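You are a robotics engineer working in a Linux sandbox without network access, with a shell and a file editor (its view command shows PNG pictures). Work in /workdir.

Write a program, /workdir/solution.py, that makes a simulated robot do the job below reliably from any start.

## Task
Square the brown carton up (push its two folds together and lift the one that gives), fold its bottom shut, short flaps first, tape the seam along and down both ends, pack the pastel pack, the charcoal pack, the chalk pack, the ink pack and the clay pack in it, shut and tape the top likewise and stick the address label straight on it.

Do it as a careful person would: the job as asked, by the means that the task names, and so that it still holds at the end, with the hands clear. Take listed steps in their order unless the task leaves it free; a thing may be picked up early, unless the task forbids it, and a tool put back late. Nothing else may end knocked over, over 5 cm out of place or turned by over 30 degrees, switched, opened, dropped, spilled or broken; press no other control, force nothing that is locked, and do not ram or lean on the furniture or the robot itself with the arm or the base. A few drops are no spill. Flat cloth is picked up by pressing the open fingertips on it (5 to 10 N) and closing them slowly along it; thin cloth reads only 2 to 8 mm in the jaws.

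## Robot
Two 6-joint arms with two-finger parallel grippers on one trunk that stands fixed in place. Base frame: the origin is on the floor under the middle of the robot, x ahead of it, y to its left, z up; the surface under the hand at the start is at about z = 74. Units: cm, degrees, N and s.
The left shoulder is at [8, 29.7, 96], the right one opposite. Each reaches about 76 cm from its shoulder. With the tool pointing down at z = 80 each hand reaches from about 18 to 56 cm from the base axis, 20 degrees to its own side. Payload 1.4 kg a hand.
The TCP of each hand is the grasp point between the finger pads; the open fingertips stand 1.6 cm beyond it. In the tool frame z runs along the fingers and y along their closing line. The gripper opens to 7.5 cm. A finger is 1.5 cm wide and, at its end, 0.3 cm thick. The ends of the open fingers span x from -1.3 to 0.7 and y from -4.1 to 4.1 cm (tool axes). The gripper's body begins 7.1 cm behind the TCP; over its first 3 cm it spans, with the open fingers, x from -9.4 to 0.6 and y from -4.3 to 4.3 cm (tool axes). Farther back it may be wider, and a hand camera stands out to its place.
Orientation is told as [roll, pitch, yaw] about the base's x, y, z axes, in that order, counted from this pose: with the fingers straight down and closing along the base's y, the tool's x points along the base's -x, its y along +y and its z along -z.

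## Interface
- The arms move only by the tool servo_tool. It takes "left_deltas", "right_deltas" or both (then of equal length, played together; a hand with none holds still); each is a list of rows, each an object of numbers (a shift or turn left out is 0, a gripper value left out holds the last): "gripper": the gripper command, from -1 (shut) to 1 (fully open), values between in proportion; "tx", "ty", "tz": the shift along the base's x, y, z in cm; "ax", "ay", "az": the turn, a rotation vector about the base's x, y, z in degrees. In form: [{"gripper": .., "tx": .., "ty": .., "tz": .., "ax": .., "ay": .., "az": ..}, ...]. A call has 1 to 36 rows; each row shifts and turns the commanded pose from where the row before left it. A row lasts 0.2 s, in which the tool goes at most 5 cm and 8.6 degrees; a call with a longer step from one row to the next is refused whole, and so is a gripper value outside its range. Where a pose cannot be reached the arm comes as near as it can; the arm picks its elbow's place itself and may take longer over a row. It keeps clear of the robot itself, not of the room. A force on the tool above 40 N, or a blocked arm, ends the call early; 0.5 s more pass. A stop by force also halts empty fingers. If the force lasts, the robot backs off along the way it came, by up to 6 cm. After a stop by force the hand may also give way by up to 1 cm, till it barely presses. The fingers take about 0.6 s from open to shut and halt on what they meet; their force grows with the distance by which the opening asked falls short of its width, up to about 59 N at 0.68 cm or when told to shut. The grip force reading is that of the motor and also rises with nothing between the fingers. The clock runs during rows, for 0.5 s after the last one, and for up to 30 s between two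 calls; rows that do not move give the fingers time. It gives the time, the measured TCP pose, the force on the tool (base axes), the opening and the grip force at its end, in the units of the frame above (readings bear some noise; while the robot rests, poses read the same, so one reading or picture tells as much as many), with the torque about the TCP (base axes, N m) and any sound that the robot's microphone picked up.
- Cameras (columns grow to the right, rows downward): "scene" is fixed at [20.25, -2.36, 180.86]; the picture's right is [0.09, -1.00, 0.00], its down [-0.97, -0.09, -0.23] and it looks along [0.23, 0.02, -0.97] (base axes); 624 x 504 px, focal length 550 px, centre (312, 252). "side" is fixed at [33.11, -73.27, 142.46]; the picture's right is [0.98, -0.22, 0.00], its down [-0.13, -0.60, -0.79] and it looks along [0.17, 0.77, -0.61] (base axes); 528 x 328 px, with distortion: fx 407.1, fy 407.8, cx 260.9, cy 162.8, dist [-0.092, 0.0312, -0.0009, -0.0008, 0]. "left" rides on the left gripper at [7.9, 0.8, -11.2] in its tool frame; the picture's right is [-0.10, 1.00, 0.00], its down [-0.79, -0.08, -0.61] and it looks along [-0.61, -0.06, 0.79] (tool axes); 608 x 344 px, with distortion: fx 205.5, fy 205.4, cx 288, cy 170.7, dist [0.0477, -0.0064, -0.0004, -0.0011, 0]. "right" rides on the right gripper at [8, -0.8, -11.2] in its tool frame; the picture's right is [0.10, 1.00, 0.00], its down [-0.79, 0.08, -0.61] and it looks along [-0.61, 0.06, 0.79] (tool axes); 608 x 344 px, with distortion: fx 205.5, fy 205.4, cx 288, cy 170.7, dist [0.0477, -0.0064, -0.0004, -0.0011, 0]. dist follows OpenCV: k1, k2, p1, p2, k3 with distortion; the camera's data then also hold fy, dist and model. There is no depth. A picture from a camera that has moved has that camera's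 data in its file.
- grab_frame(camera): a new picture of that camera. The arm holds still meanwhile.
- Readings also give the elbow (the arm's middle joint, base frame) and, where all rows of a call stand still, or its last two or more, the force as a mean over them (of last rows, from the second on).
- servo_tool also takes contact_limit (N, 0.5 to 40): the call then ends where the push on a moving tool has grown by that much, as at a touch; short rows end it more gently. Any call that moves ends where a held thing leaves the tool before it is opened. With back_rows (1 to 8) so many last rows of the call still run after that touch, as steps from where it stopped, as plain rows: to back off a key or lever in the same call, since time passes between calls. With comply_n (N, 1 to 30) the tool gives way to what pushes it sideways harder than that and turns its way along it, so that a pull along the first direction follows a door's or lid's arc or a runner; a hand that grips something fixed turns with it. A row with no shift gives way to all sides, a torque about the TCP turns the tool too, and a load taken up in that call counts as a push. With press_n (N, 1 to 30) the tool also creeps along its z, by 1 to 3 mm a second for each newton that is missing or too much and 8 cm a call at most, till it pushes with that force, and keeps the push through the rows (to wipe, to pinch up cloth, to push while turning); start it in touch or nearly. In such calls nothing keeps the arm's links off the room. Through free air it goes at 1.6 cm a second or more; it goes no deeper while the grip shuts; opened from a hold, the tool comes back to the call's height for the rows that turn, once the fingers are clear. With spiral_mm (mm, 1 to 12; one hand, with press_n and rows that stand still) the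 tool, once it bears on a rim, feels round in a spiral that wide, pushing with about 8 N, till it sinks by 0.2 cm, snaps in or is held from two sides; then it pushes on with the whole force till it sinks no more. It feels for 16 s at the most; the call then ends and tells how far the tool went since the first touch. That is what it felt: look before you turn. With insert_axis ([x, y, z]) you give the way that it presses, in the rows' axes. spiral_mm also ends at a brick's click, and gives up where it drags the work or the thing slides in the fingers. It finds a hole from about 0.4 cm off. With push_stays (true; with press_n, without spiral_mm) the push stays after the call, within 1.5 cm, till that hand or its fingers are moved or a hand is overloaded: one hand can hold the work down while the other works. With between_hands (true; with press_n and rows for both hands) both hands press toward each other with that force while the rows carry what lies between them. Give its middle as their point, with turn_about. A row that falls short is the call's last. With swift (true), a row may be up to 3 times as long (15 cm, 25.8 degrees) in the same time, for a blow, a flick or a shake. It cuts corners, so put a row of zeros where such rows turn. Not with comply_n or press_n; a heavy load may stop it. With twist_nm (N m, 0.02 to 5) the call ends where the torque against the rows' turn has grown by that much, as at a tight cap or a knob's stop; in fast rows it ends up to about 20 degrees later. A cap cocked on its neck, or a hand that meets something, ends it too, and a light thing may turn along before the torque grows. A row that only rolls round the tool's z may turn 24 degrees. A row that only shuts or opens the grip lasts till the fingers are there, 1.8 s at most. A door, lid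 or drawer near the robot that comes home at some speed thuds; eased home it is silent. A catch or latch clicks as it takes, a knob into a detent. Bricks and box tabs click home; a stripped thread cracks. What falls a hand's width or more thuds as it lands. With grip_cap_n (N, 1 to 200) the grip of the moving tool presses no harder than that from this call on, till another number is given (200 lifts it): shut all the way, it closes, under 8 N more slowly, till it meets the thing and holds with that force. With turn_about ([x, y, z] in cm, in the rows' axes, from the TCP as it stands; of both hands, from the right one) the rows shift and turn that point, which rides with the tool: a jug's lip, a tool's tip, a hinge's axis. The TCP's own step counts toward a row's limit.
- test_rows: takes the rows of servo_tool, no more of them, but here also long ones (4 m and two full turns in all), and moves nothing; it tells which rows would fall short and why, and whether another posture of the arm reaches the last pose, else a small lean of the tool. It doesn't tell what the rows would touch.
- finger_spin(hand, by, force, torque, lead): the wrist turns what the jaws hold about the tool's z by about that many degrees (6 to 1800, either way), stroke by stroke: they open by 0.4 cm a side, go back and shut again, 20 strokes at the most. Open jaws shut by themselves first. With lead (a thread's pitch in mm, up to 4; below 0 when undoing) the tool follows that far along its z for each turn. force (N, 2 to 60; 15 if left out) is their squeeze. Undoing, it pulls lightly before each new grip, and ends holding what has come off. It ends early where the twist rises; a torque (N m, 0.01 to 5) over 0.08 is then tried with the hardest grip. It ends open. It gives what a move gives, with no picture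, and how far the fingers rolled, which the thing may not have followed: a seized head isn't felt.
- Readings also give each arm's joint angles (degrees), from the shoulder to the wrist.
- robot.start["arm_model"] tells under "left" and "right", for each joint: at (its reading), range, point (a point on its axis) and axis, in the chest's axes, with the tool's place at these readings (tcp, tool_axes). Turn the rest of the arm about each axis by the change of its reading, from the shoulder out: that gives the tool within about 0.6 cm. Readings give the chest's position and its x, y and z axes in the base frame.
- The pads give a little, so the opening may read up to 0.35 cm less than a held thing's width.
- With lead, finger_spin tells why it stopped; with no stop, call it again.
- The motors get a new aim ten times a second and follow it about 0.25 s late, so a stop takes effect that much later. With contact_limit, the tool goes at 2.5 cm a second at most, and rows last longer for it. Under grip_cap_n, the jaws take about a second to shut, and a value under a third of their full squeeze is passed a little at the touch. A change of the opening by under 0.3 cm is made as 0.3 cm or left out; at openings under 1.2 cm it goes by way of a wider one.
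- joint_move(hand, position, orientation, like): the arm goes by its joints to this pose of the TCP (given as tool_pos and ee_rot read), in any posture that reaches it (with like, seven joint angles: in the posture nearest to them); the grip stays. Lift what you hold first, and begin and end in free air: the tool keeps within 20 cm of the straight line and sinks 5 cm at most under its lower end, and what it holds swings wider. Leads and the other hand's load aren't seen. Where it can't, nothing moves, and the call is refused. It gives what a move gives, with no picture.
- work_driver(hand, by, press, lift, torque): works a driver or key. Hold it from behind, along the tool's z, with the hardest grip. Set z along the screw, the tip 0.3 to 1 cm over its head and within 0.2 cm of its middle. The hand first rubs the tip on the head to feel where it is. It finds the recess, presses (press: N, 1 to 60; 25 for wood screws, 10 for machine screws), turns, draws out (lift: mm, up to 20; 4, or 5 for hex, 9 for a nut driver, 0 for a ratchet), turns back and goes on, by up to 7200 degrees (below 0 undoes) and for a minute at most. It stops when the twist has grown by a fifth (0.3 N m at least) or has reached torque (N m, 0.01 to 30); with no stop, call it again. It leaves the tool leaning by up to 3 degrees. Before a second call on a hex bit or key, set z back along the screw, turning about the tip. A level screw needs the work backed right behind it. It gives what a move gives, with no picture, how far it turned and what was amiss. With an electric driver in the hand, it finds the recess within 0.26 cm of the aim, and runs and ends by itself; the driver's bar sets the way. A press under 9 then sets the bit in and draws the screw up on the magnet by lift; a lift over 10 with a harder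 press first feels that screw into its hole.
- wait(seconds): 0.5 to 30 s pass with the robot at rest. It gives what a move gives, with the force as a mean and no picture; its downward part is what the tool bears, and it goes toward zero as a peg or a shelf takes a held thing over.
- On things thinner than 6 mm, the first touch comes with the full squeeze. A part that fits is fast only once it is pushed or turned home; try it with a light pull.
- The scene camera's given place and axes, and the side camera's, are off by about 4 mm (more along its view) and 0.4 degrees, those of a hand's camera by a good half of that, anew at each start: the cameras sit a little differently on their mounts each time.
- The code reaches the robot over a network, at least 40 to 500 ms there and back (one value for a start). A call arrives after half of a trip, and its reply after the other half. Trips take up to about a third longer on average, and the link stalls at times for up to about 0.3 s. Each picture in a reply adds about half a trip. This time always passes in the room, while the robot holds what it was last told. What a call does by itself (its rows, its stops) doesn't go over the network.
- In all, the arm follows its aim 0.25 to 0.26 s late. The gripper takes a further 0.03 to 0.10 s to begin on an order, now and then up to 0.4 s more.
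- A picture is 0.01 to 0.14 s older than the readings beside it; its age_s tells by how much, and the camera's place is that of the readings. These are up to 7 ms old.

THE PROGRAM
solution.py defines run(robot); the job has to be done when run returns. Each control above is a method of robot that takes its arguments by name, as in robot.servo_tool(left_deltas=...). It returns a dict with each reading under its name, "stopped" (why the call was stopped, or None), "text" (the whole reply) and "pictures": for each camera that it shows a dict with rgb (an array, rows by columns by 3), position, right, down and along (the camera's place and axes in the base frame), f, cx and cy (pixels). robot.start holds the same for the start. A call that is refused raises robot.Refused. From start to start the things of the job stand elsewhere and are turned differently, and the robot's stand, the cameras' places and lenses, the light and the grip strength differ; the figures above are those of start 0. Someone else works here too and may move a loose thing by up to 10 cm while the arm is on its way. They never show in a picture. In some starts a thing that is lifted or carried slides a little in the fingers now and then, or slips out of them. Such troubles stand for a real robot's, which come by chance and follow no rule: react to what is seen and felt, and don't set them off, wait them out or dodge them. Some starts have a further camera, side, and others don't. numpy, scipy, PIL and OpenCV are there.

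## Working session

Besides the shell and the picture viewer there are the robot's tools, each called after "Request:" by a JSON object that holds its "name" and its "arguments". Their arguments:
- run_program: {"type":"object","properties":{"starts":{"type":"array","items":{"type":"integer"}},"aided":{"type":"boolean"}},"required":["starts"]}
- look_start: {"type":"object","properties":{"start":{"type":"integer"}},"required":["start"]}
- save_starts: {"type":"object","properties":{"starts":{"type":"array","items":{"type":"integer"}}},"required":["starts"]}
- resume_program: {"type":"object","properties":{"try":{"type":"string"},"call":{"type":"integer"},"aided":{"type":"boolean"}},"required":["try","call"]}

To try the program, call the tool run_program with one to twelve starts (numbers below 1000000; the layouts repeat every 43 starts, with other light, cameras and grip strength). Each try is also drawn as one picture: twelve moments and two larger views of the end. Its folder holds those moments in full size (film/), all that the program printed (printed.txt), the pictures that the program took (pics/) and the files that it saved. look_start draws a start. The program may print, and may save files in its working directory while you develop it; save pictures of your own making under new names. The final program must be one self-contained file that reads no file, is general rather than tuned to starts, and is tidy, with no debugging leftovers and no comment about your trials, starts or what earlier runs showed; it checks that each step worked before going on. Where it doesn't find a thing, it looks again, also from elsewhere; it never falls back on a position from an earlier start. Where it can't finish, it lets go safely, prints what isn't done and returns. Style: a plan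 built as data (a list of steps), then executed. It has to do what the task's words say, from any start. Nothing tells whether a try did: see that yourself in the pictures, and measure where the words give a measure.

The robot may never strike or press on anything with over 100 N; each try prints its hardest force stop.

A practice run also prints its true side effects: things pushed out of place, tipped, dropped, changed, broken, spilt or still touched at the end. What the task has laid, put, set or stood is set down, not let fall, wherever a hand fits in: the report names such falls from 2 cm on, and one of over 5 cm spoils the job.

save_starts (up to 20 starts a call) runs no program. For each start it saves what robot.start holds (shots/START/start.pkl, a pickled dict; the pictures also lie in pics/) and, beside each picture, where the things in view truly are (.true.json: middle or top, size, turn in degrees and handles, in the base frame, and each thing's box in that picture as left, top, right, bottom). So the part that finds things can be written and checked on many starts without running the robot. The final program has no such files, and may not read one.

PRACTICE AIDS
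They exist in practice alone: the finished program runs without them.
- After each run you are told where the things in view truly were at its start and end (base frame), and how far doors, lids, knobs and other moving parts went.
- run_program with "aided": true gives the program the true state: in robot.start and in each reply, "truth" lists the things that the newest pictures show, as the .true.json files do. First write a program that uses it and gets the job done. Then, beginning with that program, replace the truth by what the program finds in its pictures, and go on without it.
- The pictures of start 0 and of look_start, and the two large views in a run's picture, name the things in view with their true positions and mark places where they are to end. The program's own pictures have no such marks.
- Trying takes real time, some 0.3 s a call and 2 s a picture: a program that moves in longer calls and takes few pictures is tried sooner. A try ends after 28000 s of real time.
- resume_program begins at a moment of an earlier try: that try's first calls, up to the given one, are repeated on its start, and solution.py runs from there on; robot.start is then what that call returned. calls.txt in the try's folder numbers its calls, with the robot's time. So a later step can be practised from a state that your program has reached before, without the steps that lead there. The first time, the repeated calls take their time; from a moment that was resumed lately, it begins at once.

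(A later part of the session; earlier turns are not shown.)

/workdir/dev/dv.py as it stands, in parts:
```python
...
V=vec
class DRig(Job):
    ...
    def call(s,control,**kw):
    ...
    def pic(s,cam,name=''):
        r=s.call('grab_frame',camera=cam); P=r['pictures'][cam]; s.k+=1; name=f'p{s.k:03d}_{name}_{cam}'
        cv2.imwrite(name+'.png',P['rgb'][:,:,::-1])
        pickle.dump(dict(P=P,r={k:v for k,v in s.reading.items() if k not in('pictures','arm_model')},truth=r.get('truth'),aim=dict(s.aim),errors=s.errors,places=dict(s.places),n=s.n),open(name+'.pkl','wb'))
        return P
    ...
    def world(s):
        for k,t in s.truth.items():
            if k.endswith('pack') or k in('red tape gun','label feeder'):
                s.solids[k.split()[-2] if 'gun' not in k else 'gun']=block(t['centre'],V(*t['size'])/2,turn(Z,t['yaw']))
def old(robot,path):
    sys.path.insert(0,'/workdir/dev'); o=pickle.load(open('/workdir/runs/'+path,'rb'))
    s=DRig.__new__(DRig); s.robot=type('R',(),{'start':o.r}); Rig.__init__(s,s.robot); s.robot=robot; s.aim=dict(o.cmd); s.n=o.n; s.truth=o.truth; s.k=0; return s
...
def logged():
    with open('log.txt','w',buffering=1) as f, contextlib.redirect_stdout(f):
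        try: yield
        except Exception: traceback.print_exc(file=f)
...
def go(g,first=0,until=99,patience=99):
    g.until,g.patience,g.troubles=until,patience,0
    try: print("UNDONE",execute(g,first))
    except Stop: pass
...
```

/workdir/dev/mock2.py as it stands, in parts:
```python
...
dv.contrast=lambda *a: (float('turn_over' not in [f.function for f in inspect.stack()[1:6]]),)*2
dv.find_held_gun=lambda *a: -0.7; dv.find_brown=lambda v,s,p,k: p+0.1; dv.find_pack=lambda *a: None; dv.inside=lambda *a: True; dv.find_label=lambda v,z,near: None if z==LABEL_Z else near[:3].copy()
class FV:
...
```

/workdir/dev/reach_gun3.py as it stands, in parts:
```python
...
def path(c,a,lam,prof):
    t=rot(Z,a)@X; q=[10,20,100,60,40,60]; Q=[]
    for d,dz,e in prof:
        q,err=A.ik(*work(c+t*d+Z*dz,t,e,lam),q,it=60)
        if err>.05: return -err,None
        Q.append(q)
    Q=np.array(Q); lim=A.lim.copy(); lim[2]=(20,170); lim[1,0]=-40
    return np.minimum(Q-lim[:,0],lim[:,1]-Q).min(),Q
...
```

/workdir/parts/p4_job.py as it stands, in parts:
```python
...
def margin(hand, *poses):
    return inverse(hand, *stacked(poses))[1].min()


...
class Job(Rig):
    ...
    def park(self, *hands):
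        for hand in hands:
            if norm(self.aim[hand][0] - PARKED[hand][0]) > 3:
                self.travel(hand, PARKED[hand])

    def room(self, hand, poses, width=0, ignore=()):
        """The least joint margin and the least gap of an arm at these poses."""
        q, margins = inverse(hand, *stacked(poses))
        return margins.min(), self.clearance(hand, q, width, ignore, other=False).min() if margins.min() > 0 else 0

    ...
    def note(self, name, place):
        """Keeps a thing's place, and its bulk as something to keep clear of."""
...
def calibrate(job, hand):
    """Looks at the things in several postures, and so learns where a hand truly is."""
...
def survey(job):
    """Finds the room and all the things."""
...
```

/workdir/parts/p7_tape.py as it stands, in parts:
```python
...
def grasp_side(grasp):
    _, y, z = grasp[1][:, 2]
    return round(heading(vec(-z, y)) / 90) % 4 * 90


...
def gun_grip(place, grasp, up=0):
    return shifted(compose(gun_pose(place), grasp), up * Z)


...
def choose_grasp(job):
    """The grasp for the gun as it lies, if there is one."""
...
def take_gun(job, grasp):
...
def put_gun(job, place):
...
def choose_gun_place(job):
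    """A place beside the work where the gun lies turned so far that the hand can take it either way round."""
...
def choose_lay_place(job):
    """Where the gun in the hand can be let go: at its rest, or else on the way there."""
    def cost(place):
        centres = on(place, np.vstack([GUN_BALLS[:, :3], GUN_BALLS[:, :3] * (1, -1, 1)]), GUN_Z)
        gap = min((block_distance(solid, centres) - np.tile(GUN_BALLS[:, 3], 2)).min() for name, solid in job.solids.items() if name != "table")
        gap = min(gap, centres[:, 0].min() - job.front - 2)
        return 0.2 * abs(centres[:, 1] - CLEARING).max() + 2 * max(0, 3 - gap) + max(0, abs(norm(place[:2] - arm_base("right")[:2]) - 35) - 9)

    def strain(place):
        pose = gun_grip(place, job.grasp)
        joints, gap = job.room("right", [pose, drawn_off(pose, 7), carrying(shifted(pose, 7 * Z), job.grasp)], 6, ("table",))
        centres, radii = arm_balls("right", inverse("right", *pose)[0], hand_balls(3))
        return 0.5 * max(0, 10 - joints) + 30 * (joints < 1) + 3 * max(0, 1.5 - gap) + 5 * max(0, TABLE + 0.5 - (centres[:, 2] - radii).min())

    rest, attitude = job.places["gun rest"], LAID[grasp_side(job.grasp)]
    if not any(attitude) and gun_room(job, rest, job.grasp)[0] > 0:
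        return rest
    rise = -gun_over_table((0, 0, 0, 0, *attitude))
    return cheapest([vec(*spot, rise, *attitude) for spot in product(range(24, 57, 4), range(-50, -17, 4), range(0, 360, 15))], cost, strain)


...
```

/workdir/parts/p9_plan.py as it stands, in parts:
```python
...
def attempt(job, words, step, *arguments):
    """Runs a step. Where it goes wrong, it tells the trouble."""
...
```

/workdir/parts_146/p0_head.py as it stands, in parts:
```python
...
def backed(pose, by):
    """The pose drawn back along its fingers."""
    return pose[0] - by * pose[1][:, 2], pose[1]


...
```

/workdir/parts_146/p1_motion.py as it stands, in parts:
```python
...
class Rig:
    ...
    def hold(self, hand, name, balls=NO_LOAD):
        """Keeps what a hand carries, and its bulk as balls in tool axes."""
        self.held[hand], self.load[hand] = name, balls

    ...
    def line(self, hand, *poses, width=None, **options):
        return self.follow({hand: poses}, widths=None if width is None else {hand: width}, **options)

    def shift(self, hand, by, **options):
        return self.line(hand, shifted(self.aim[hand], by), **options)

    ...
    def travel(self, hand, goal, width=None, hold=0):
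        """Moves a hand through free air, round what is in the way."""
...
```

```bash
cd /workdir/dev; export OMP_NUM_THREADS=1; sed -i 's/^dv.find_held_gun=lambda \*a: -0.7;/dv.find_gun=lambda v,near: near.copy(); dv.find_held_gun=lambda *a: -0.7;/' mock2.py; python3 mock2.py 3 7 2>&1 | tail -3 | cut -c1-600
cat > drop.py <<'E'
import sys; sys.path.insert(0,'/workdir/dev')
from dv import *
import dv
def run(robot):
    with logged():
        g=DRig(robot); S=int(os.getcwd().split('start')[-1]); rng=np.random.default_rng(S)
        g.peek=('gun',)
        survey(g); calibrate(g,'right'); g.places['gun rest']=choose_gun_place(g)
        print('===== drop'); g.tag='d0'; g.failures=0
        take_gun(g,PLAIN)
        best=max((p for p in (V(x,y,yaw,12,0,-85) for x in(36,42,48,54) for y in(-22,-28,-34) for yaw in range(0,120,20)) if margin('right',gun_grip(p,PLAIN))>4),key=lambda p:min(8,*g.room('right',[gun_grip(p,PLAIN)],3))-max(0,g.front+3-on(p,ROLLER)[0])+rng.random())
        g.travel('right',gun_grip(best,PLAIN)); g.line('right',g.aim['right'],width=7.5,hold=3,may_stop=True); g.hold('right',None); g.line('right',backed(g.aim['right'],6),may_stop=True); g.shift('right',8*Z,may_stop=True); g.note('gun',best-V(0,0,0,8,0,0)); g.park('right')
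        g.note('carton',V(*g.work,TAPING_YAW,90))
        grasp=choose_grasp(g); print('FIRST',grasp and grasp_side(grasp))
        if grasp and grasp_side(grasp) in(90,270):
            keep=dict(LAID); LAID.update({90:(0,-162),270:(0,162)})
            try: take_gun(g,grasp); put_gun(g,choose_lay_place(g)); g.park('right')
            except Failed as e: print('flip failed',e); attempt(g,'let go',let_go)
            LAID.update(keep)
        print('===== recover')
        for t in (1,2):
            g.failures=t; tr=attempt(g,'rest',rest_gun)
            if tr is None: break
            attempt(g,'let go',let_go)
        g.call('grab_frame',camera='right'); print('RESULT',t,tr,g.truth['red tape gun'],g.places['gun rest'])
E
cat > both.py <<'E'
import sys,os; sys.path.insert(0,'/workdir/dev')
import drop
from dv import *
def run(robot):
    S=int(os.getcwd().split('start')[-1])
    if S<80: return drop.run(robot)
    with logged():
        g=DRig(robot); go(g,0,patience=4)
E
cp both.py ../solution.py
```

```text
3 f18 W[41  0] |29 lay_label:mr 0.8 t1003
7 f23 W[41  0] t1012
```

Request:
{"name": "run_program", "arguments": {"starts": [101,102,103,104,105,106,107,111,112,49,51,53], "aided": true}}

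```text
start 101: the program ran to its end; ended at 1427 s after 833 calls; force stops 0; side effects: none; picture: runs/147_start101/film.png
truly, at the start (base frame, cm): brown carton middle [40.5, 5.5, 74.2], turned -90.0 degrees; pastel pack middle [34.6, 22.9, 75.2], turned -135.0 degrees; brown carton inside top [36.0, 5.5, 81.8], turned -90.0 degrees; charcoal pack middle [39.3, 37.5, 75.1], turned -175.0 degrees; chalk pack middle [60.6, 36.2, 75.4], turned -165.0 degrees; ink pack middle [61.6, 24.1, 76.0], turned -161.0 degrees; clay pack middle [63.5, 12.9, 75.2], turned 117.0 degrees; address label middle [64.5, -21.0, 81.5], turned -90.0 degrees; brown carton back bottom flap middle [31.6, -9.5, 75.1], turned to 0.0 degrees (shut 90.0, open 0.0); brown carton right bottom flap middle [32.0, -13.0, 74.4], turned to -0.0 degrees (shut 90.0, open 0.0); brown carton back wall middle [40.5, -9.5, 75.1], turned to 178.0 degrees (shut 90.0, open 0.0); brown carton right wall middle [40.5, -13.0, 74.4], turned to 2.0 degrees (shut 90.0, open 0.0); brown carton left bottom flap middle [32.0, 9.0, 74.8], turned to 0.0 degrees (shut 90.0, open 0.0); brown carton front bottom flap middle [31.6, 5.5, 74.2], turned to 0.0 degrees (shut 90.0, open 0.0); brown carton left wall middle [40.5, 9.0, 74.8], turned to 2.0 degrees (shut 90.0, open 0.0); brown carton back top flap middle [49.4, -9.5, 75.1], turned to 0.0 degrees (shut 90.0, open 0.0)
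truly, at the end (base frame, cm): brown carton middle [32.8, 0.8, 79.2], turned 79.0 degrees; pastel pack middle [43.1, -1.6, 75.9], turned 174.0 degrees; charcoal pack middle [37.1, -0.4, 75.8], turned -11.0 degrees; chalk pack middle [37.2, 0.3, 78.4], turned 81.0 degrees; ink pack middle [44.1, -2.0, 79.1], turned -9.0 degrees; clay pack middle [36.5, 0.1, 81.0], turned 79.0 degrees; address label middle [37.4, 0.0, 84.5], turned -11.0 degrees; brown carton front top flap middle [36.6, 0.1, 84.3], turned to 90.7 degrees (shut 90.0, open 0.0); brown carton right top flap middle [41.7, 6.6, 83.4], turned to 97.5 degrees (shut 90.0, open 0.0); brown carton front bottom flap middle [36.6, 0.1, 74.2], turned to 90.0 degrees (shut 90.0, open 0.0); brown carton left top flap middle [39.1, -8.0, 83.3], turned to 99.5 degrees (shut 90.0, open 0.0); brown carton right wall middle [42.4, 10.3, 79.2], turned to 90.4 degrees (shut 90.0, open 0.0); brown carton back top flap middle [44.2, -1.5, 84.3], turned to 90.7 degrees (shut 90.0, open 0.0); brown carton right bottom flap middle [41.7, 6.6, 74.5], turned to 89.7 degrees (shut 90.0, open 0.0); brown carton left wall middle [38.3, -11.7, 79.2], turned to 90.4 degrees (shut 90.0, open 0.0); brown carton back bottom flap middle [44.2, -1.5, 74.2], turned to 90.0 degrees (shut 90.0, open 0.0)
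truly, parts that move: brown carton back bottom flap turns from 90 (shut) to 0 (open) degrees: 0 at the start, -2.2 to 90.7 on the way, 90 at the end; brown carton right bottom flap turns from 90 (shut) to 0 (open) degrees: -0 at the start, -2 to 165.3 on the way, 89.7 at the end; brown carton back wall turns from 90 (shut) to 0 (open) degrees: 178 at the start, 45 to 178 on the way, 89.6 at the end; brown carton right wall turns from 90 (shut) to 0 (open) degrees: 2 at the start, 2 to 100.8 on the way, 90.4 at the end; brown carton left bottom flap turns from 90 (shut) to 0 (open) degrees: 0 at the start, 0 to 163.4 on the way, 89.7 at the end; brown carton front bottom flap turns from 90 (shut) to 0 (open) degrees: 0 at the start, -14.9 to 90.7 on the way, 90 at the end; brown carton left wall turns from 90 (shut) to 0 (open) degrees: 2 at the start, 2 to 135 on the way, 90.4 at the end; brown carton back top flap turns from 90 (shut) to 0 (open) degrees: 0 at the start, -1.1 to 90.9 on the way, 90.7 at the end

start 102: the program ran to its end; ended at 1324 s after 761 calls; force stops 0; side effects: none; picture: runs/147_start102/film.png
truly, at the start (base frame, cm): brown carton middle [50.5, 5.5, 74.2], turned -90.0 degrees; pastel pack middle [38.3, 22.4, 75.2], turned 107.0 degrees; brown carton inside top [46.0, 5.5, 81.8], turned -90.0 degrees; charcoal pack middle [44.0, 35.0, 75.1], turned -93.0 degrees; chalk pack middle [48.6, 22.9, 75.4], turned -11.0 degrees; ink pack middle [53.8, 36.6, 76.0], turned -18.0 degrees; clay pack middle [74.2, 21.0, 75.2], turned -14.0 degrees; address label middle [74.5, -21.0, 81.5], turned -90.0 degrees; brown carton back bottom flap middle [41.6, -9.5, 75.1], turned to 0.0 degrees (shut 90.0, open 0.0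); brown carton right bottom flap middle [42.0, -13.0, 74.4], turned to -0.0 degrees (shut 90.0, open 0.0); brown carton left bottom flap middle [42.0, 9.0, 74.8], turned to 0.0 degrees (shut 90.0, open 0.0); brown carton front bottom flap middle [41.6, 5.5, 74.2], turned to 0.0 degrees (shut 90.0, open 0.0); brown carton left wall middle [50.5, 9.0, 74.8], turned to 2.0 degrees (shut 90.0, open 0.0); brown carton back wall middle [50.5, -9.5, 75.1], turned to 178.0 degrees (shut 90.0, open 0.0); brown carton right wall middle [50.5, -13.0, 74.4], turned to 2.0 degrees (shut 90.0, open 0.0); brown carton left top flap middle [59.0, 9.0, 74.8], turned to 0.0 degrees (shut 90.0, open 0.0)
truly, at the end (base frame, cm): brown carton middle [35.0, 0.9, 79.2], turned 80.0 degrees; pastel pack middle [45.1, -1.2, 75.9], turned -8.0 degrees; brown carton inside top [42.6, -0.4, 74.8], turned 80.0 degrees; charcoal pack middle [38.9, 0.4, 75.8], turned 171.0 degrees; chalk pack middle [39.2, 0.0, 78.4], turned 80.0 degrees; ink pack middle [46.2, -1.2, 79.1], turned 174.0 degrees; clay pack middle [39.2, -0.2, 81.0], turned 78.0 degrees; address label middle [40.1, 0.0, 84.5], turned -12.0 degrees; brown carton front top flap middle [38.8, 0.3, 84.3], turned to 90.6 degrees (shut 90.0, open 0.0); brown carton right top flap middle [43.8, 6.7, 83.3], turned to 99.2 degrees (shut 90.0, open 0.0); brown carton front bottom flap middle [38.8, 0.3, 74.2], turned to 90.0 degrees (shut 90.0, open 0.0); brown carton left top flap middle [41.3, -7.8, 83.7], turned to 93.7 degrees (shut 90.0, open 0.0); brown carton right wall middle [44.5, 10.4, 79.2], turned to 91.0 degrees (shut 90.0, open 0.0); brown carton back top flap middle [46.3, -1.4, 84.3], turned to 90.5 degrees (shut 90.0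, open 0.0); brown carton right bottom flap middle [43.8, 6.7, 74.5], turned to 89.7 degrees (shut 90.0, open 0.0); brown carton left wall middle [40.6, -11.6, 79.2], turned to 91.0 degrees (shut 90.0, open 0.0)
truly, parts that move: brown carton back bottom flap turns from 90 (shut) to 0 (open) degrees: 0 at the start, -1.3 to 90.6 on the way, 90 at the end; brown carton right bottom flap turns from 90 (shut) to 0 (open) degrees: -0 at the start, -1.7 to 160.6 on the way, 89.7 at the end; brown carton left bottom flap turns from 90 (shut) to 0 (open) degrees: 0 at the start, 0 to 165.6 on the way, 89.7 at the end; brown carton front bottom flap turns from 90 (shut) to 0 (open) degrees: 0 at the start, -12.8 to 90.7 on the way, 90 at the end; brown carton left wall turns from 90 (shut) to 0 (open) degrees: 2 at the start, 2 to 135 on the way, 91 at the end; brown carton back wall turns from 90 (shut) to 0 (open) degrees: 178 at the start, 45 to 178 on the way, 89 at the end; brown carton right wall turns from 90 (shut) to 0 (open) degrees: 2 at the start, 2 to 99.4 on the way, 91 at the end; brown carton left top flap turns from 90 (shut) to 0 (open) degrees: 0 at the start, 0 to 157.9 on the way, 93.7 at the end

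start 103: the program ran to its end; ended at 1377 s after 792 calls; force stops 0; side effects: none; picture: runs/147_start103/film.png
truly, at the start (base frame, cm): brown carton middle [36.8, 7.4, 74.2], turned -69.0 degrees; pastel pack middle [37.8, 30.2, 75.2], turned -24.0 degrees; brown carton inside top [32.6, 5.8, 81.8], turned -69.0 degrees; charcoal pack middle [27.7, 33.7, 75.1], turned -8.0 degrees; chalk pack middle [61.2, 5.8, 75.4], turned 133.0 degrees; ink pack middle [47.7, 33.6, 76.0], turned 17.0 degrees; clay pack middle [56.2, 34.7, 75.2], turned 132.0 degrees; address label middle [68.7, -22.9, 81.5], turned -108.0 degrees; brown carton front bottom flap middle [28.5, 4.2, 74.2], turned to 0.0 degrees (shut 90.0, open 0.0); brown carton back bottom flap middle [33.9, -9.8, 75.1], turned to 0.0 degrees (shut 90.0, open 0.0); brown carton left bottom flap middle [27.6, 7.6, 74.8], turned to 0.0 degrees (shut 90.0, open 0.0); brown carton right bottom flap middle [35.6, -12.9, 74.4], turned to -0.0 degrees (shut 90.0, open 0.0); brown carton back wall middle [42.2, -6.6, 75.1], turned to 178.0 degrees (shut 90.0, open 0.0); brown carton left wall middle [35.5, 10.7, 74.8], turned to 2.0 degrees (shut 90.0, open 0.0); brown carton right wall middle [43.5, -9.9, 74.4], turned to 2.0 degrees (shut 90.0, open 0.0); brown carton left top flap middle [43.4, 13.7, 74.8], turned to 0.0 degrees (shut 90.0, open 0.0)
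truly, at the end (base frame, cm): brown carton middle [32.5, 1.1, 79.2], turned 80.0 degrees; pastel pack middle [43.2, -1.2, 75.8], turned 171.0 degrees; brown carton inside top [40.0, -0.2, 74.8], turned 80.0 degrees; charcoal pack middle [36.7, -0.9, 75.8], turned 168.0 degrees; chalk pack middle [36.8, 0.7, 78.3], turned 81.0 degrees; ink pack middle [43.9, -1.0, 78.9], turned 172.0 degrees; clay pack middle [36.2, 0.8, 80.9], turned 80.0 degrees; address label middle [38.3, 0.7, 84.5], turned -9.0 degrees; brown carton front top flap middle [36.2, 0.5, 84.3], turned to 90.4 degrees (shut 90.0, open 0.0); brown carton right top flap middle [41.3, 7.1, 83.7], turned to 92.9 degrees (shut 90.0, open 0.0); brown carton right wall middle [42.0, 10.9, 79.2], turned to 89.4 degrees (shut 90.0, open 0.0); brown carton left top flap middle [38.8, -7.4, 83.8], turned to 91.8 degrees (shut 90.0, open 0.0); brown carton front bottom flap middle [36.2, 0.5, 74.2], turned to 90.0 degrees (shut 90.0, open 0.0); brown carton back top flap middle [43.9, -0.7, 84.3], turned to 90.4 degrees (shut 90.0, open 0.0); brown carton right bottom flap middle [41.3, 7.1, 74.5], turned to 89.7 degrees (shut 90.0, open 0.0); brown carton left wall middle [38.2, -11.1, 79.2], turned to 89.4 degrees (shut 90.0, open 0.0)
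truly, parts that move: brown carton front bottom flap turns from 90 (shut) to 0 (open) degrees: 0 at the start, -14.8 to 90.9 on the way, 90 at the end; brown carton back bottom flap turns from 90 (shut) to 0 (open) degrees: 0 at the start, -0.9 to 90.8 on the way, 90 at the end; brown carton left bottom flap turns from 90 (shut) to 0 (open) degrees: 0 at the start, 0 to 164.9 on the way, 89.7 at the end; brown carton right bottom flap turns from 90 (shut) to 0 (open) degrees: -0 at the start, -2.6 to 164 on the way, 89.7 at the end; brown carton back wall turns from 90 (shut) to 0 (open) degrees: 178 at the start, 45 to 178 on the way, 90.6 at the end; brown carton left wall turns from 90 (shut) to 0 (open) degrees: 2 at the start, 2 to 135 on the way, 89.4 at the end; brown carton right wall turns from 90 (shut) to 0 (open) degrees: 2 at the start, 2 to 96.2 on the way, 89.4 at the end; brown carton left top flap turns from 90 (shut) to 0 (open) degrees: 0 at the start, -1.4 to 154.1 on the way, 91.8 at the end

start 104: the program ran to its end; ended at 1466 s after 817 calls; force stops 0; side effects: none; picture: runs/147_start104/film.png
truly, at the start (base frame, cm): pastel pack middle [24.0, 32.5, 75.2], turned -173.0 degrees; brown carton inside top [33.5, 19.6, 81.8], turned -112.0 degrees; charcoal pack middle [31.0, 45.6, 75.1], turned 33.0 degrees; chalk pack middle [41.5, 44.5, 75.4], turned -165.0 degrees; ink pack middle [50.5, 41.4, 76.0], turned -164.0 degrees; clay pack middle [54.1, 33.2, 75.2], turned -88.0 degrees; address label middle [68.2, -9.7, 81.5], turned -69.0 degrees; brown carton back wall middle [32.0, 4.0, 75.1], turned to 178.0 degrees (shut 90.0, open 0.0); brown carton back bottom flap middle [23.8, 7.3, 75.1], turned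 to 0.0 degrees (shut 90.0, open 0.0); brown carton back top flap middle [40.3, 0.7, 75.1], turned to 0.0 degrees (shut 90.0, open 0.0); red tape gun middle [36.8, -18.6, 76.9], turned 16.0 degrees; brown carton front bottom flap middle [29.4, 21.2, 74.2], turned to 0.0 degrees (shut 90.0, open 0.0); brown carton left bottom flap middle [31.1, 24.3, 74.8], turned to 0.0 degrees (shut 90.0, open 0.0); brown carton left wall middle [38.9, 21.1, 74.8], turned to 2.0 degrees (shut 90.0, open 0.0); brown carton front top flap middle [45.9, 14.6, 74.2], turned to 0.0 degrees (shut 90.0, open 0.0); brown carton left top flap middle [46.8, 18.0, 74.8], turned to 0.0 degrees (shut 90.0, open 0.0)
truly, at the end (base frame, cm): brown carton middle [32.7, 2.7, 79.2], turned 85.0 degrees; ink pack middle [44.5, 1.1, 78.9], turned -4.0 degrees; address label middle [37.9, 2.1, 84.4], turned -5.0 degrees; brown carton front top flap middle [36.5, 2.4, 84.2], turned to 90.9 degrees (shut 90.0, open 0.0); brown carton right top flap middle [40.9, 9.4, 83.1], turned to 101.8 degrees (shut 90.0, open 0.0); brown carton right wall middle [41.3, 13.2, 79.2], turned to 90.8 degrees (shut 90.0, open 0.0); brown carton front bottom flap middle [36.5, 2.4, 74.2], turned to 90.0 degrees (shut 90.0, open 0.0); brown carton left top flap middle [39.8, -5.4, 83.3], turned to 99.6 degrees (shut 90.0, open 0.0); brown carton back top flap middle [44.2, 1.6, 84.3], turned to 90.7 degrees (shut 90.0, open 0.0); brown carton right bottom flap middle [40.9, 9.4, 74.5], turned to 89.7 degrees (shut 90.0, open 0.0); yellow t-shirt middle [43.0, -43.0, 77.1], its own corners (two of the hem, then the upper outer ends) [[43.9, -54.5, 74.2], [46.4, -40.5, 74.1], [38.4, -41.8, 74.1], [45.9, -46.8, 76.3]],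 the middle of its top edge [41.9, -51.0, 77.8], 20% lying open; brown carton left wall middle [39.5, -9.1, 79.2], turned to 90.8 degrees (shut 90.0, open 0.0); brown carton back bottom flap middle [44.2, 1.6, 74.2], turned to 90.0 degrees (shut 90.0, open 0.0); brown carton back wall middle [48.0, 1.3, 79.2], turned to 89.2 degrees (shut 90.0, open 0.0)
truly, parts that move: brown carton back wall turns from 90 (shut) to 0 (open) degrees: 178 at the start, 45 to 178 on the way, 89.2 at the end; brown carton back bottom flap turns from 90 (shut) to 0 (open) degrees: 0 at the start, -1.4 to 90.9 on the way, 90 at the end; brown carton back top flap turns from 90 (shut) to 0 (open) degrees: 0 at the start, -1.7 to 90.9 on the way, 90.7 at the end; brown carton front bottom flap turns from 90 (shut) to 0 (open) degrees: 0 at the start, -14 to 90.7 on the way, 90 at the end; brown carton left bottom flap turns from 90 (shut) to 0 (open) degrees: 0 at the start, 0 to 163.4 on the way, 89.7 at the end; brown carton left wall turns from 90 (shut) to 0 (open) degrees: 2 at the start, 2 to 135 on the way, 90.8 at the end; brown carton front top flap turns from 90 (shut) to 0 (open) degrees: 0 at the start, -0.6 to 91.2 on the way, 90.9 at the end; brown carton left top flap turns from 90 (shut) to 0 (open) degrees: 0 at the start, -1.4 to 168.7 on the way, 99.6 at the end

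start 105: the program ran to its end; ended at 1620 s after 822 calls; force stops 0; side effects: none; picture: runs/147_start105/film.png
truly, at the start (base frame, cm): brown carton middle [40.5, 5.5, 74.2], turned -90.0 degrees; pastel pack middle [40.8, 33.2, 75.2], turned -2.0 degrees; brown carton inside top [36.0, 5.5, 81.8], turned -90.0 degrees; charcoal pack middle [28.9, 35.2, 75.1], turned 87.0 degrees; chalk pack middle [59.0, 11.3, 75.4], turned 107.0 degrees; ink pack middle [50.1, 31.2, 76.0], turned -117.0 degrees; clay pack middle [63.1, 25.6, 75.2], turned -44.0 degrees; address label middle [64.5, -21.0, 81.5], turned -90.0 degrees; brown carton back bottom flap middle [31.6, -9.5, 75.1], turned to 0.0 degrees (shut 90.0, open 0.0); brown carton front bottom flap middle [31.6, 5.5, 74.2], turned to 0.0 degrees (shut 90.0, open 0.0); brown carton left bottom flap middle [32.0, 9.0, 74.8], turned to 0.0 degrees (shut 90.0, open 0.0); brown carton back wall middle [40.5, -9.5, 75.1], turned to 178.0 degrees (shut 90.0, open 0.0); brown carton left wall middle [40.5, 9.0, 74.8], turned to 2.0 degrees (shut 90.0, open 0.0); brown carton back top flap middle [49.4, -9.5, 75.1], turned to 0.0 degrees (shut 90.0, open 0.0); brown carton front top flap middle [49.4, 5.5, 74.2], turned to 0.0 degrees (shut 90.0, open 0.0); brown carton left top flap middle [49.0, 9.0, 74.8], turned to 0.0 degrees (shut 90.0, open 0.0)
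truly, at the end (base frame, cm): brown carton middle [33.8, 1.7, 79.2], turned 78.0 degrees; pastel pack middle [44.0, -0.6, 75.9], turned 168.0 degrees; charcoal pack middle [38.1, 1.3, 75.8], turned -12.0 degrees; chalk pack middle [38.1, 0.6, 78.4], turned 78.0 degrees; ink pack middle [45.3, -0.8, 79.1], turned 168.0 degrees; clay pack middle [37.4, 0.7, 81.0], turned -102.0 degrees; address label middle [38.3, 0.6, 84.4], turned -14.0 degrees; brown carton front top flap middle [37.6, 0.9, 84.2], turned to 90.8 degrees (shut 90.0, open 0.0); brown carton right top flap middle [42.9, 7.4, 83.2], turned to 100.4 degrees (shut 90.0, open 0.0); brown carton left top flap middle [39.8, -7.1, 83.3], turned to 98.5 degrees (shut 90.0, open 0.0); brown carton front bottom flap middle [37.6, 0.9, 74.2], turned to 90.0 degrees (shut 90.0, open 0.0); brown carton right wall middle [43.7, 11.1, 79.2], turned to 89.7 degrees (shut 90.0, open 0.0); brown carton back top flap middle [45.2, -0.7, 84.2], turned to 90.8 degrees (shut 90.0, open 0.0); brown carton right bottom flap middle [42.9, 7.3, 74.5], turned to 89.7 degrees (shut 90.0, open 0.0); brown carton left wall middle [39.1, -10.8, 79.2], turned to 89.7 degrees (shut 90.0, open 0.0); red tape gun middle [41.4, -30.3, 76.9], turned 3.0 degrees
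truly, parts that move: brown carton back bottom flap turns from 90 (shut) to 0 (open) degrees: 0 at the start, -0.8 to 90.8 on the way, 90 at the end; brown carton front bottom flap turns from 90 (shut) to 0 (open) degrees: 0 at the start, -13.5 to 90.9 on the way, 90 at the end; brown carton left bottom flap turns from 90 (shut) to 0 (open) degrees: 0 at the start, 0 to 166.3 on the way, 89.7 at the end; brown carton back wall turns from 90 (shut) to 0 (open) degrees: 178 at the start, 45 to 178 on the way, 90.3 at the end; brown carton left wall turns from 90 (shut) to 0 (open) degrees: 2 at the start, 2 to 135 on the way, 89.7 at the end; brown carton back top flap turns from 90 (shut) to 0 (open) degrees: 0 at the start, -4.2 to 91 on the way, 90.8 at the end; brown carton front top flap turns from 90 (shut) to 0 (open) degrees: 0 at the start, -0.8 to 91 on the way, 90.8 at the end; brown carton left top flap turns from 90 (shut) to 0 (open) degrees: 0 at the start, -1.4 to 162.3 on the way, 98.5 at the end

start 106: the program ran to its end; ended at 1556 s after 801 calls; force stops 0; side effects: none; picture: runs/147_start106/film.png
truly, at the start (base frame, cm): brown carton middle [50.9, 10.1, 74.2], turned -87.0 degrees; pastel pack middle [42.5, 30.3, 75.2], turned 96.0 degrees; brown carton inside top [46.5, 9.9, 81.8], turned -87.0 degrees; charcoal pack middle [50.8, 42.1, 75.1], turned 160.0 degrees; chalk pack middle [57.6, 30.9, 75.4], turned -60.0 degrees; ink pack middle [71.7, 13.9, 76.0], turned -165.0 degrees; clay pack middle [71.4, 38.5, 75.2], turned 33.0 degrees; address label middle [75.1, -21.0, 81.5], turned -93.0 degrees; brown carton left bottom flap middle [42.3, 13.2, 74.8], turned to 0.0 degrees (shut 90.0, open 0.0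); brown carton back bottom flap middle [42.7, -5.3, 75.1], turned to 0.0 degrees (shut 90.0, open 0.0); brown carton front bottom flap middle [42.1, 9.7, 74.2], turned to 0.0 degrees (shut 90.0, open 0.0); brown carton right bottom flap middle [43.3, -8.8, 74.4], turned to -0.0 degrees (shut 90.0, open 0.0); brown carton left wall middle [50.8, 13.6, 74.8], turned to 2.0 degrees (shut 90.0, open 0.0); brown carton back wall middle [51.6, -4.9, 75.1], turned to 178.0 degrees (shut 90.0, open 0.0); brown carton left top flap middle [59.3, 14.0, 74.8], turned to 0.0 degrees (shut 90.0, open 0.0); brown carton front top flap middle [59.8, 10.5, 74.2], turned to 0.0 degrees (shut 90.0, open 0.0)
truly, at the end (base frame, cm): brown carton middle [34.5, 0.8, 79.2], turned 77.0 degrees; address label middle [39.8, -0.3, 84.5], turned -13.0 degrees; brown carton front top flap middle [38.2, -0.1, 84.3], turned to 90.4 degrees (shut 90.0, open 0.0); brown carton right top flap middle [43.9, 6.6, 83.5], turned to 96.7 degrees (shut 90.0, open 0.0); brown carton left top flap middle [40.3, -7.8, 83.2], turned to 100.1 degrees (shut 90.0, open 0.0); brown carton right wall middle [44.6, 10.3, 79.2], turned to 87.4 degrees (shut 90.0, open 0.0); brown carton back top flap middle [45.9, -1.1, 84.3], turned to 90.4 degrees (shut 90.0, open 0.0); brown carton left wall middle [39.6, -11.5, 79.2], turned to 87.4 degrees (shut 90.0, open 0.0); brown carton right bottom flap middle [43.9, 6.6, 74.5], turned to 89.7 degrees (shut 90.0, open 0.0); brown carton back bottom flap middle [45.9, -1.1, 74.2], turned to 90.0 degrees (shut 90.0, open 0.0)
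truly, parts that move: brown carton left bottom flap turns from 90 (shut) to 0 (open) degrees: 0 at the start, 0 to 166.4 on the way, 89.7 at the end; brown carton back bottom flap turns from 90 (shut) to 0 (open) degrees: 0 at the start, -1.3 to 90.6 on the way, 90 at the end; brown carton front bottom flap turns from 90 (shut) to 0 (open) degrees: 0 at the start, -13.3 to 90.8 on the way, 90 at the end; brown carton right bottom flap turns from 90 (shut) to 0 (open) degrees: -0 at the start, -1.5 to 167.8 on the way, 89.7 at the end; brown carton left wall turns from 90 (shut) to 0 (open) degrees: 2 at the start, 2 to 135 on the way, 87.4 at the end; brown carton back wall turns from 90 (shut) to 0 (open) degrees: 178 at the start, 45 to 178 on the way, 92.6 at the end; brown carton left top flap turns from 90 (shut) to 0 (open) degrees: 0 at the start, -1.5 to 169.5 on the way, 100.1 at the end; brown carton front top flap turns from 90 (shut) to 0 (open) degrees: 0 at the start, -2 to 90.6 on the way, 90.4 at the end

start 107: the program ran to its end; ended at 1316 s after 777 calls; force stops 0; side effects: none; picture: runs/147_start107/film.png
truly, at the start (base frame, cm): brown carton middle [34.9, 13.5, 74.2], turned -76.0 degrees; pastel pack middle [39.0, 40.8, 75.2], turned 132.0 degrees; brown carton inside top [30.6, 12.5, 81.8], turned -76.0 degrees; charcoal pack middle [63.2, 44.3, 75.1], turned 29.0 degrees; chalk pack middle [62.5, 6.0, 75.4], turned 175.0 degrees; ink pack middle [52.8, 45.6, 76.0], turned -57.0 degrees; clay pack middle [61.2, 30.9, 75.2], turned -84.0 degrees; address label middle [72.5, -11.6, 81.5], turned -91.0 degrees; brown carton back bottom flap middle [29.9, -3.2, 75.1], turned to 0.0 degrees (shut 90.0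, open 0.0); brown carton right bottom flap middle [31.1, -6.5, 74.4], turned to -0.0 degrees (shut 90.0, open 0.0); brown carton left top flap middle [42.3, 19.0, 74.8], turned to 0.0 degrees (shut 90.0, open 0.0); brown carton back wall middle [38.5, -1.0, 75.1], turned to 178.0 degrees (shut 90.0, open 0.0); brown carton left wall middle [34.1, 16.9, 74.8], turned to 2.0 degrees (shut 90.0, open 0.0); brown carton front bottom flap middle [26.3, 11.4, 74.2], turned to 0.0 degrees (shut 90.0, open 0.0); brown carton left bottom flap middle [25.8, 14.9, 74.8], turned to 0.0 degrees (shut 90.0, open 0.0); brown carton right wall middle [39.4, -4.4, 74.4], turned to 2.0 degrees (shut 90.0, open 0.0)
truly, at the end (base frame, cm): brown carton middle [33.8, 2.0, 79.2], turned 78.0 degrees; address label middle [38.5, 1.3, 84.4], turned -13.0 degrees; brown carton front top flap middle [37.5, 1.2, 84.2], turned to 90.9 degrees (shut 90.0, open 0.0); brown carton right top flap middle [42.8, 7.8, 83.3], turned to 99.3 degrees (shut 90.0, open 0.0); brown carton left top flap middle [39.8, -6.8, 83.3], turned to 99.3 degrees (shut 90.0, open 0.0); brown carton front bottom flap middle [37.5, 1.2, 74.2], turned to 90.0 degrees (shut 90.0, open 0.0); brown carton right wall middle [43.6, 11.5, 79.2], turned to 89.6 degrees (shut 90.0, open 0.0); brown carton back top flap middle [45.1, -0.2, 84.3], turned to 90.8 degrees (shut 90.0, open 0.0); brown carton right bottom flap middle [42.8, 7.7, 74.5], turned to 89.7 degrees (shut 90.0, open 0.0); brown carton left wall middle [39.1, -10.5, 79.2], turned to 89.6 degrees (shut 90.0, open 0.0); yellow t-shirt middle [48.1, -42.9, 77.2], its own corners (two of the hem, then the upper outer ends) [[48.9, -54.4, 74.2], [51.4, -40.5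, 74.1], [43.4, -41.8, 74.1], [50.9, -46.8, 76.3]], the middle of its top edge [47.0, -50.9, 77.8], 20% lying open; brown carton back bottom flap middle [45.1, -0.2, 74.2], turned to 90.0 degrees (shut 90.0, open 0.0); brown carton back wall middle [48.9, -1.0, 79.2], turned to 90.4 degrees (shut 90.0, open 0.0)
truly, parts that move: brown carton back bottom flap turns from 90 (shut) to 0 (open) degrees: 0 at the start, -1.7 to 90.9 on the way, 90 at the end; brown carton right bottom flap turns from 90 (shut) to 0 (open) degrees: -0 at the start, -1.7 to 166.2 on the way, 89.7 at the end; brown carton left top flap turns from 90 (shut) to 0 (open) degrees: 0 at the start, -2 to 169.2 on the way, 99.3 at the end; brown carton back wall turns from 90 (shut) to 0 (open) degrees: 178 at the start, 45 to 178 on the way, 90.4 at the end; brown carton left wall turns from 90 (shut) to 0 (open) degrees: 2 at the start, 2 to 135 on the way, 89.6 at the end; brown carton front bottom flap turns from 90 (shut) to 0 (open) degrees: 0 at the start, -13.5 to 90.8 on the way, 90 at the end; brown carton left bottom flap turns from 90 (shut) to 0 (open) degrees: 0 at the start, 0 to 165 on the way, 89.7 at the end; brown carton right wall turns from 90 (shut) to 0 (open) degrees: 2 at the start, 2 to 98.8 on the way, 89.6 at the end

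start 111: the program ran to its end; ended at 1613 s after 785 calls; force stops 0; side effects: none; picture: runs/147_start111/film.png
truly, at the start (base frame, cm): brown carton middle [34.4, 4.1, 74.2], turned -86.0 degrees; pastel pack middle [43.2, 26.2, 75.2], turned -165.0 degrees; brown carton inside top [29.9, 3.8, 81.8], turned -86.0 degrees; charcoal pack middle [41.2, 35.3, 75.1], turned -97.0 degrees; chalk pack middle [56.0, 12.7, 75.4], turned 177.0 degrees; ink pack middle [32.9, 20.6, 76.0], turned 167.0 degrees; clay pack middle [56.1, 29.5, 75.2], turned -93.0 degrees; address label middle [74.9, -19.7, 81.5], turned -80.0 degrees; brown carton back bottom flap middle [26.4, -11.4, 75.1], turned to 0.0 degrees (shut 90.0, open 0.0); brown carton back wall middle [35.3, -10.9, 75.1], turned to 178.0 degrees (shut 90.0, open 0.0); brown carton front bottom flap middle [25.5, 3.5, 74.2], turned to 0.0 degrees (shut 90.0, open 0.0); brown carton right wall middle [35.5, -14.4, 74.4], turned to 2.0 degrees (shut 90.0, open 0.0); brown carton left bottom flap middle [25.7, 7.0, 74.8], turned to 0.0 degrees (shut 90.0, open 0.0); brown carton left wall middle [34.2, 7.6, 74.8], turned to 2.0 degrees (shut 90.0, open 0.0); brown carton left top flap middle [42.6, 8.1, 74.8], turned to 0.0 degrees (shut 90.0, open 0.0); brown carton back top flap middle [44.2, -10.3, 75.1], turned to 0.0 degrees (shut 90.0, open 0.0)
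truly, at the end (base frame, cm): brown carton middle [33.1, 0.6, 79.2], turned 80.0 degrees; pastel pack middle [44.4, -0.5, 75.9], turned 171.0 degrees; brown carton inside top [40.6, -0.7, 74.8], turned 80.0 degrees; charcoal pack middle [37.7, -0.7, 75.8], turned 171.0 degrees; chalk pack middle [37.4, 0.0, 78.3], turned -100.0 degrees; ink pack middle [44.6, -0.6, 79.1], turned 175.0 degrees; clay pack middle [36.9, 0.1, 80.9], turned -101.0 degrees; address label middle [38.4, -0.2, 84.5], turned -9.0 degrees; brown carton front top flap middle [36.8, 0.0, 84.3], turned to 90.4 degrees (shut 90.0, open 0.0); brown carton right top flap middle [42.1, 6.9, 83.7], turned to 93.7 degrees (shut 90.0, open 0.0); brown carton left top flap middle [39.3, -7.6, 83.3], turned to 99.4 degrees (shut 90.0, open 0.0); brown carton right wall middle [42.6, 10.7, 79.2], turned to 87.4 degrees (shut 90.0, open 0.0); brown carton front bottom flap middle [36.8, 0.0, 74.2], turned to 90.0 degrees (shut 90.0, open 0.0); brown carton back top flap middle [44.6, -0.7, 84.3], turned to 90.3 degrees (shut 90.0, open 0.0); brown carton right bottom flap middle [42.1, 6.9, 74.5], turned to 89.7 degrees (shut 90.0, open 0.0); brown carton left wall middle [38.8, -11.4, 79.2], turned to 87.4 degrees (shut 90.0, open 0.0)
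truly, parts that move: brown carton back bottom flap turns from 90 (shut) to 0 (open) degrees: 0 at the start, -1.5 to 90.5 on the way, 90 at the end; brown carton back wall turns from 90 (shut) to 0 (open) degrees: 178 at the start, 45 to 178 on the way, 92.6 at the end; brown carton front bottom flap turns from 90 (shut) to 0 (open) degrees: 0 at the start, -14.2 to 90.6 on the way, 90 at the end; brown carton right wall turns from 90 (shut) to 0 (open) degrees: 2 at the start, 2 to 103.6 on the way, 87.4 at the end; brown carton left bottom flap turns from 90 (shut) to 0 (open) degrees: 0 at the start, 0 to 167.4 on the way, 89.7 at the end; brown carton left wall turns from 90 (shut) to 0 (open) degrees: 2 at the start, 2 to 135 on the way, 87.4 at the end; brown carton left top flap turns from 90 (shut) to 0 (open) degrees: 0 at the start, -1.3 to 167.9 on the way, 99.4 at the end; brown carton back top flap turns from 90 (shut) to 0 (open) degrees: 0 at the start, -1.5 to 90.4 on the way, 90.3 at the end

start 112: the program ran to its end; ended at 1431 s after 788 calls; force stops 0; side effects: none; picture: runs/147_start112/film.png
truly, at the start (base frame, cm): brown carton middle [50.5, 5.5, 74.2], turned -90.0 degrees; pastel pack middle [45.6, 23.6, 75.2], turned -179.0 degrees; brown carton inside top [46.0, 5.5, 81.8], turned -90.0 degrees; charcoal pack middle [48.0, 34.6, 75.1], turned 123.0 degrees; chalk pack middle [60.2, 27.2, 75.4], turned -52.0 degrees; ink pack middle [71.6, 18.5, 76.0], turned -81.0 degrees; clay pack middle [72.4, 8.7, 75.2], turned -89.0 degrees; address label middle [73.8, -25.0, 81.5], turned -82.0 degrees; brown carton back bottom flap middle [41.6, -9.5, 75.1], turned to 0.0 degrees (shut 90.0, open 0.0);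 brown carton right bottom flap middle [42.0, -13.0, 74.4], turned to -0.0 degrees (shut 90.0, open 0.0); brown carton back wall middle [50.5, -9.5, 75.1], turned to 178.0 degrees (shut 90.0, open 0.0); brown carton front bottom flap middle [41.6, 5.5, 74.2], turned to 0.0 degrees (shut 90.0, open 0.0); brown carton left bottom flap middle [42.0, 9.0, 74.8], turned to 0.0 degrees (shut 90.0, open 0.0); red tape gun middle [51.1, -27.6, 76.9], turned 3.0 degrees; brown carton left wall middle [50.5, 9.0, 74.8], turned to 2.0 degrees (shut 90.0, open 0.0); brown carton back top flap middle [59.4, -9.5, 75.1], turned to 0.0 degrees (shut 90.0, open 0.0)
truly, at the end (base frame, cm): brown carton middle [34.5, 0.5, 79.2], turned 78.0 degrees; pastel pack middle [46.0, -2.1, 75.8], turned -10.0 degrees; brown carton inside top [42.0, -1.1, 74.8], turned 78.0 degrees; charcoal pack middle [39.4, -1.1, 75.8], turned -13.0 degrees; chalk pack middle [39.2, -0.2, 78.3], turned -100.0 degrees; ink pack middle [46.4, -0.9, 78.9], turned 172.0 degrees; clay pack middle [38.5, -0.6, 80.9], turned -100.0 degrees; address label middle [39.2, -0.3, 84.5], turned -11.0 degrees; brown carton front top flap middle [38.2, -0.3, 84.3], turned to 90.3 degrees (shut 90.0, open 0.0); brown carton right top flap middle [43.7, 6.4, 83.7], turned to 93.7 degrees (shut 90.0, open 0.0); brown carton left top flap middle [40.4, -8.0, 83.7], turned to 93.4 degrees (shut 90.0, open 0.0); brown carton front bottom flap middle [38.2, -0.3, 74.2], turned to 90.0 degrees (shut 90.0, open 0.0); brown carton right wall middle [44.3, 10.2, 79.2], turned to 87.4 degrees (shut 90.0, open 0.0); brown carton back top flap middle [45.9, -1.2, 84.3], turned to 90.3 degrees (shut 90.0, open 0.0); brown carton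 right bottom flap middle [43.7, 6.4, 74.5], turned to 89.7 degrees (shut 90.0, open 0.0); brown carton left wall middle [39.8, -11.7, 79.2], turned to 87.4 degrees (shut 90.0, open 0.0)
truly, parts that move: brown carton back bottom flap turns from 90 (shut) to 0 (open) degrees: 0 at the start, -0.8 to 90.5 on the way, 90 at the end; brown carton right bottom flap turns from 90 (shut) to 0 (open) degrees: -0 at the start, -1.8 to 166.6 on the way, 89.7 at the end; brown carton back wall turns from 90 (shut) to 0 (open) degrees: 178 at the start, 45 to 178 on the way, 92.6 at the end; brown carton front bottom flap turns from 90 (shut) to 0 (open) degrees: 0 at the start, -13.5 to 90.6 on the way, 90 at the end; brown carton left bottom flap turns from 90 (shut) to 0 (open) degrees: 0 at the start, 0 to 167.1 on the way, 89.7 at the end; brown carton left wall turns from 90 (shut) to 0 (open) degrees: 2 at the start, 2 to 135 on the way, 87.4 at the end; brown carton back top flap turns from 90 (shut) to 0 (open) degrees: 0 at the start, -1.3 to 90.4 on the way, 90.3 at the end; brown carton left top flap turns from 90 (shut) to 0 (open) degrees: 0 at the start, -1.3 to 159.1 on the way, 93.4 at the end

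start 49: the program ran to its end; ended at 182 s after 84 calls; force stops 0; side effects: none; picture: runs/147_start49/film.png
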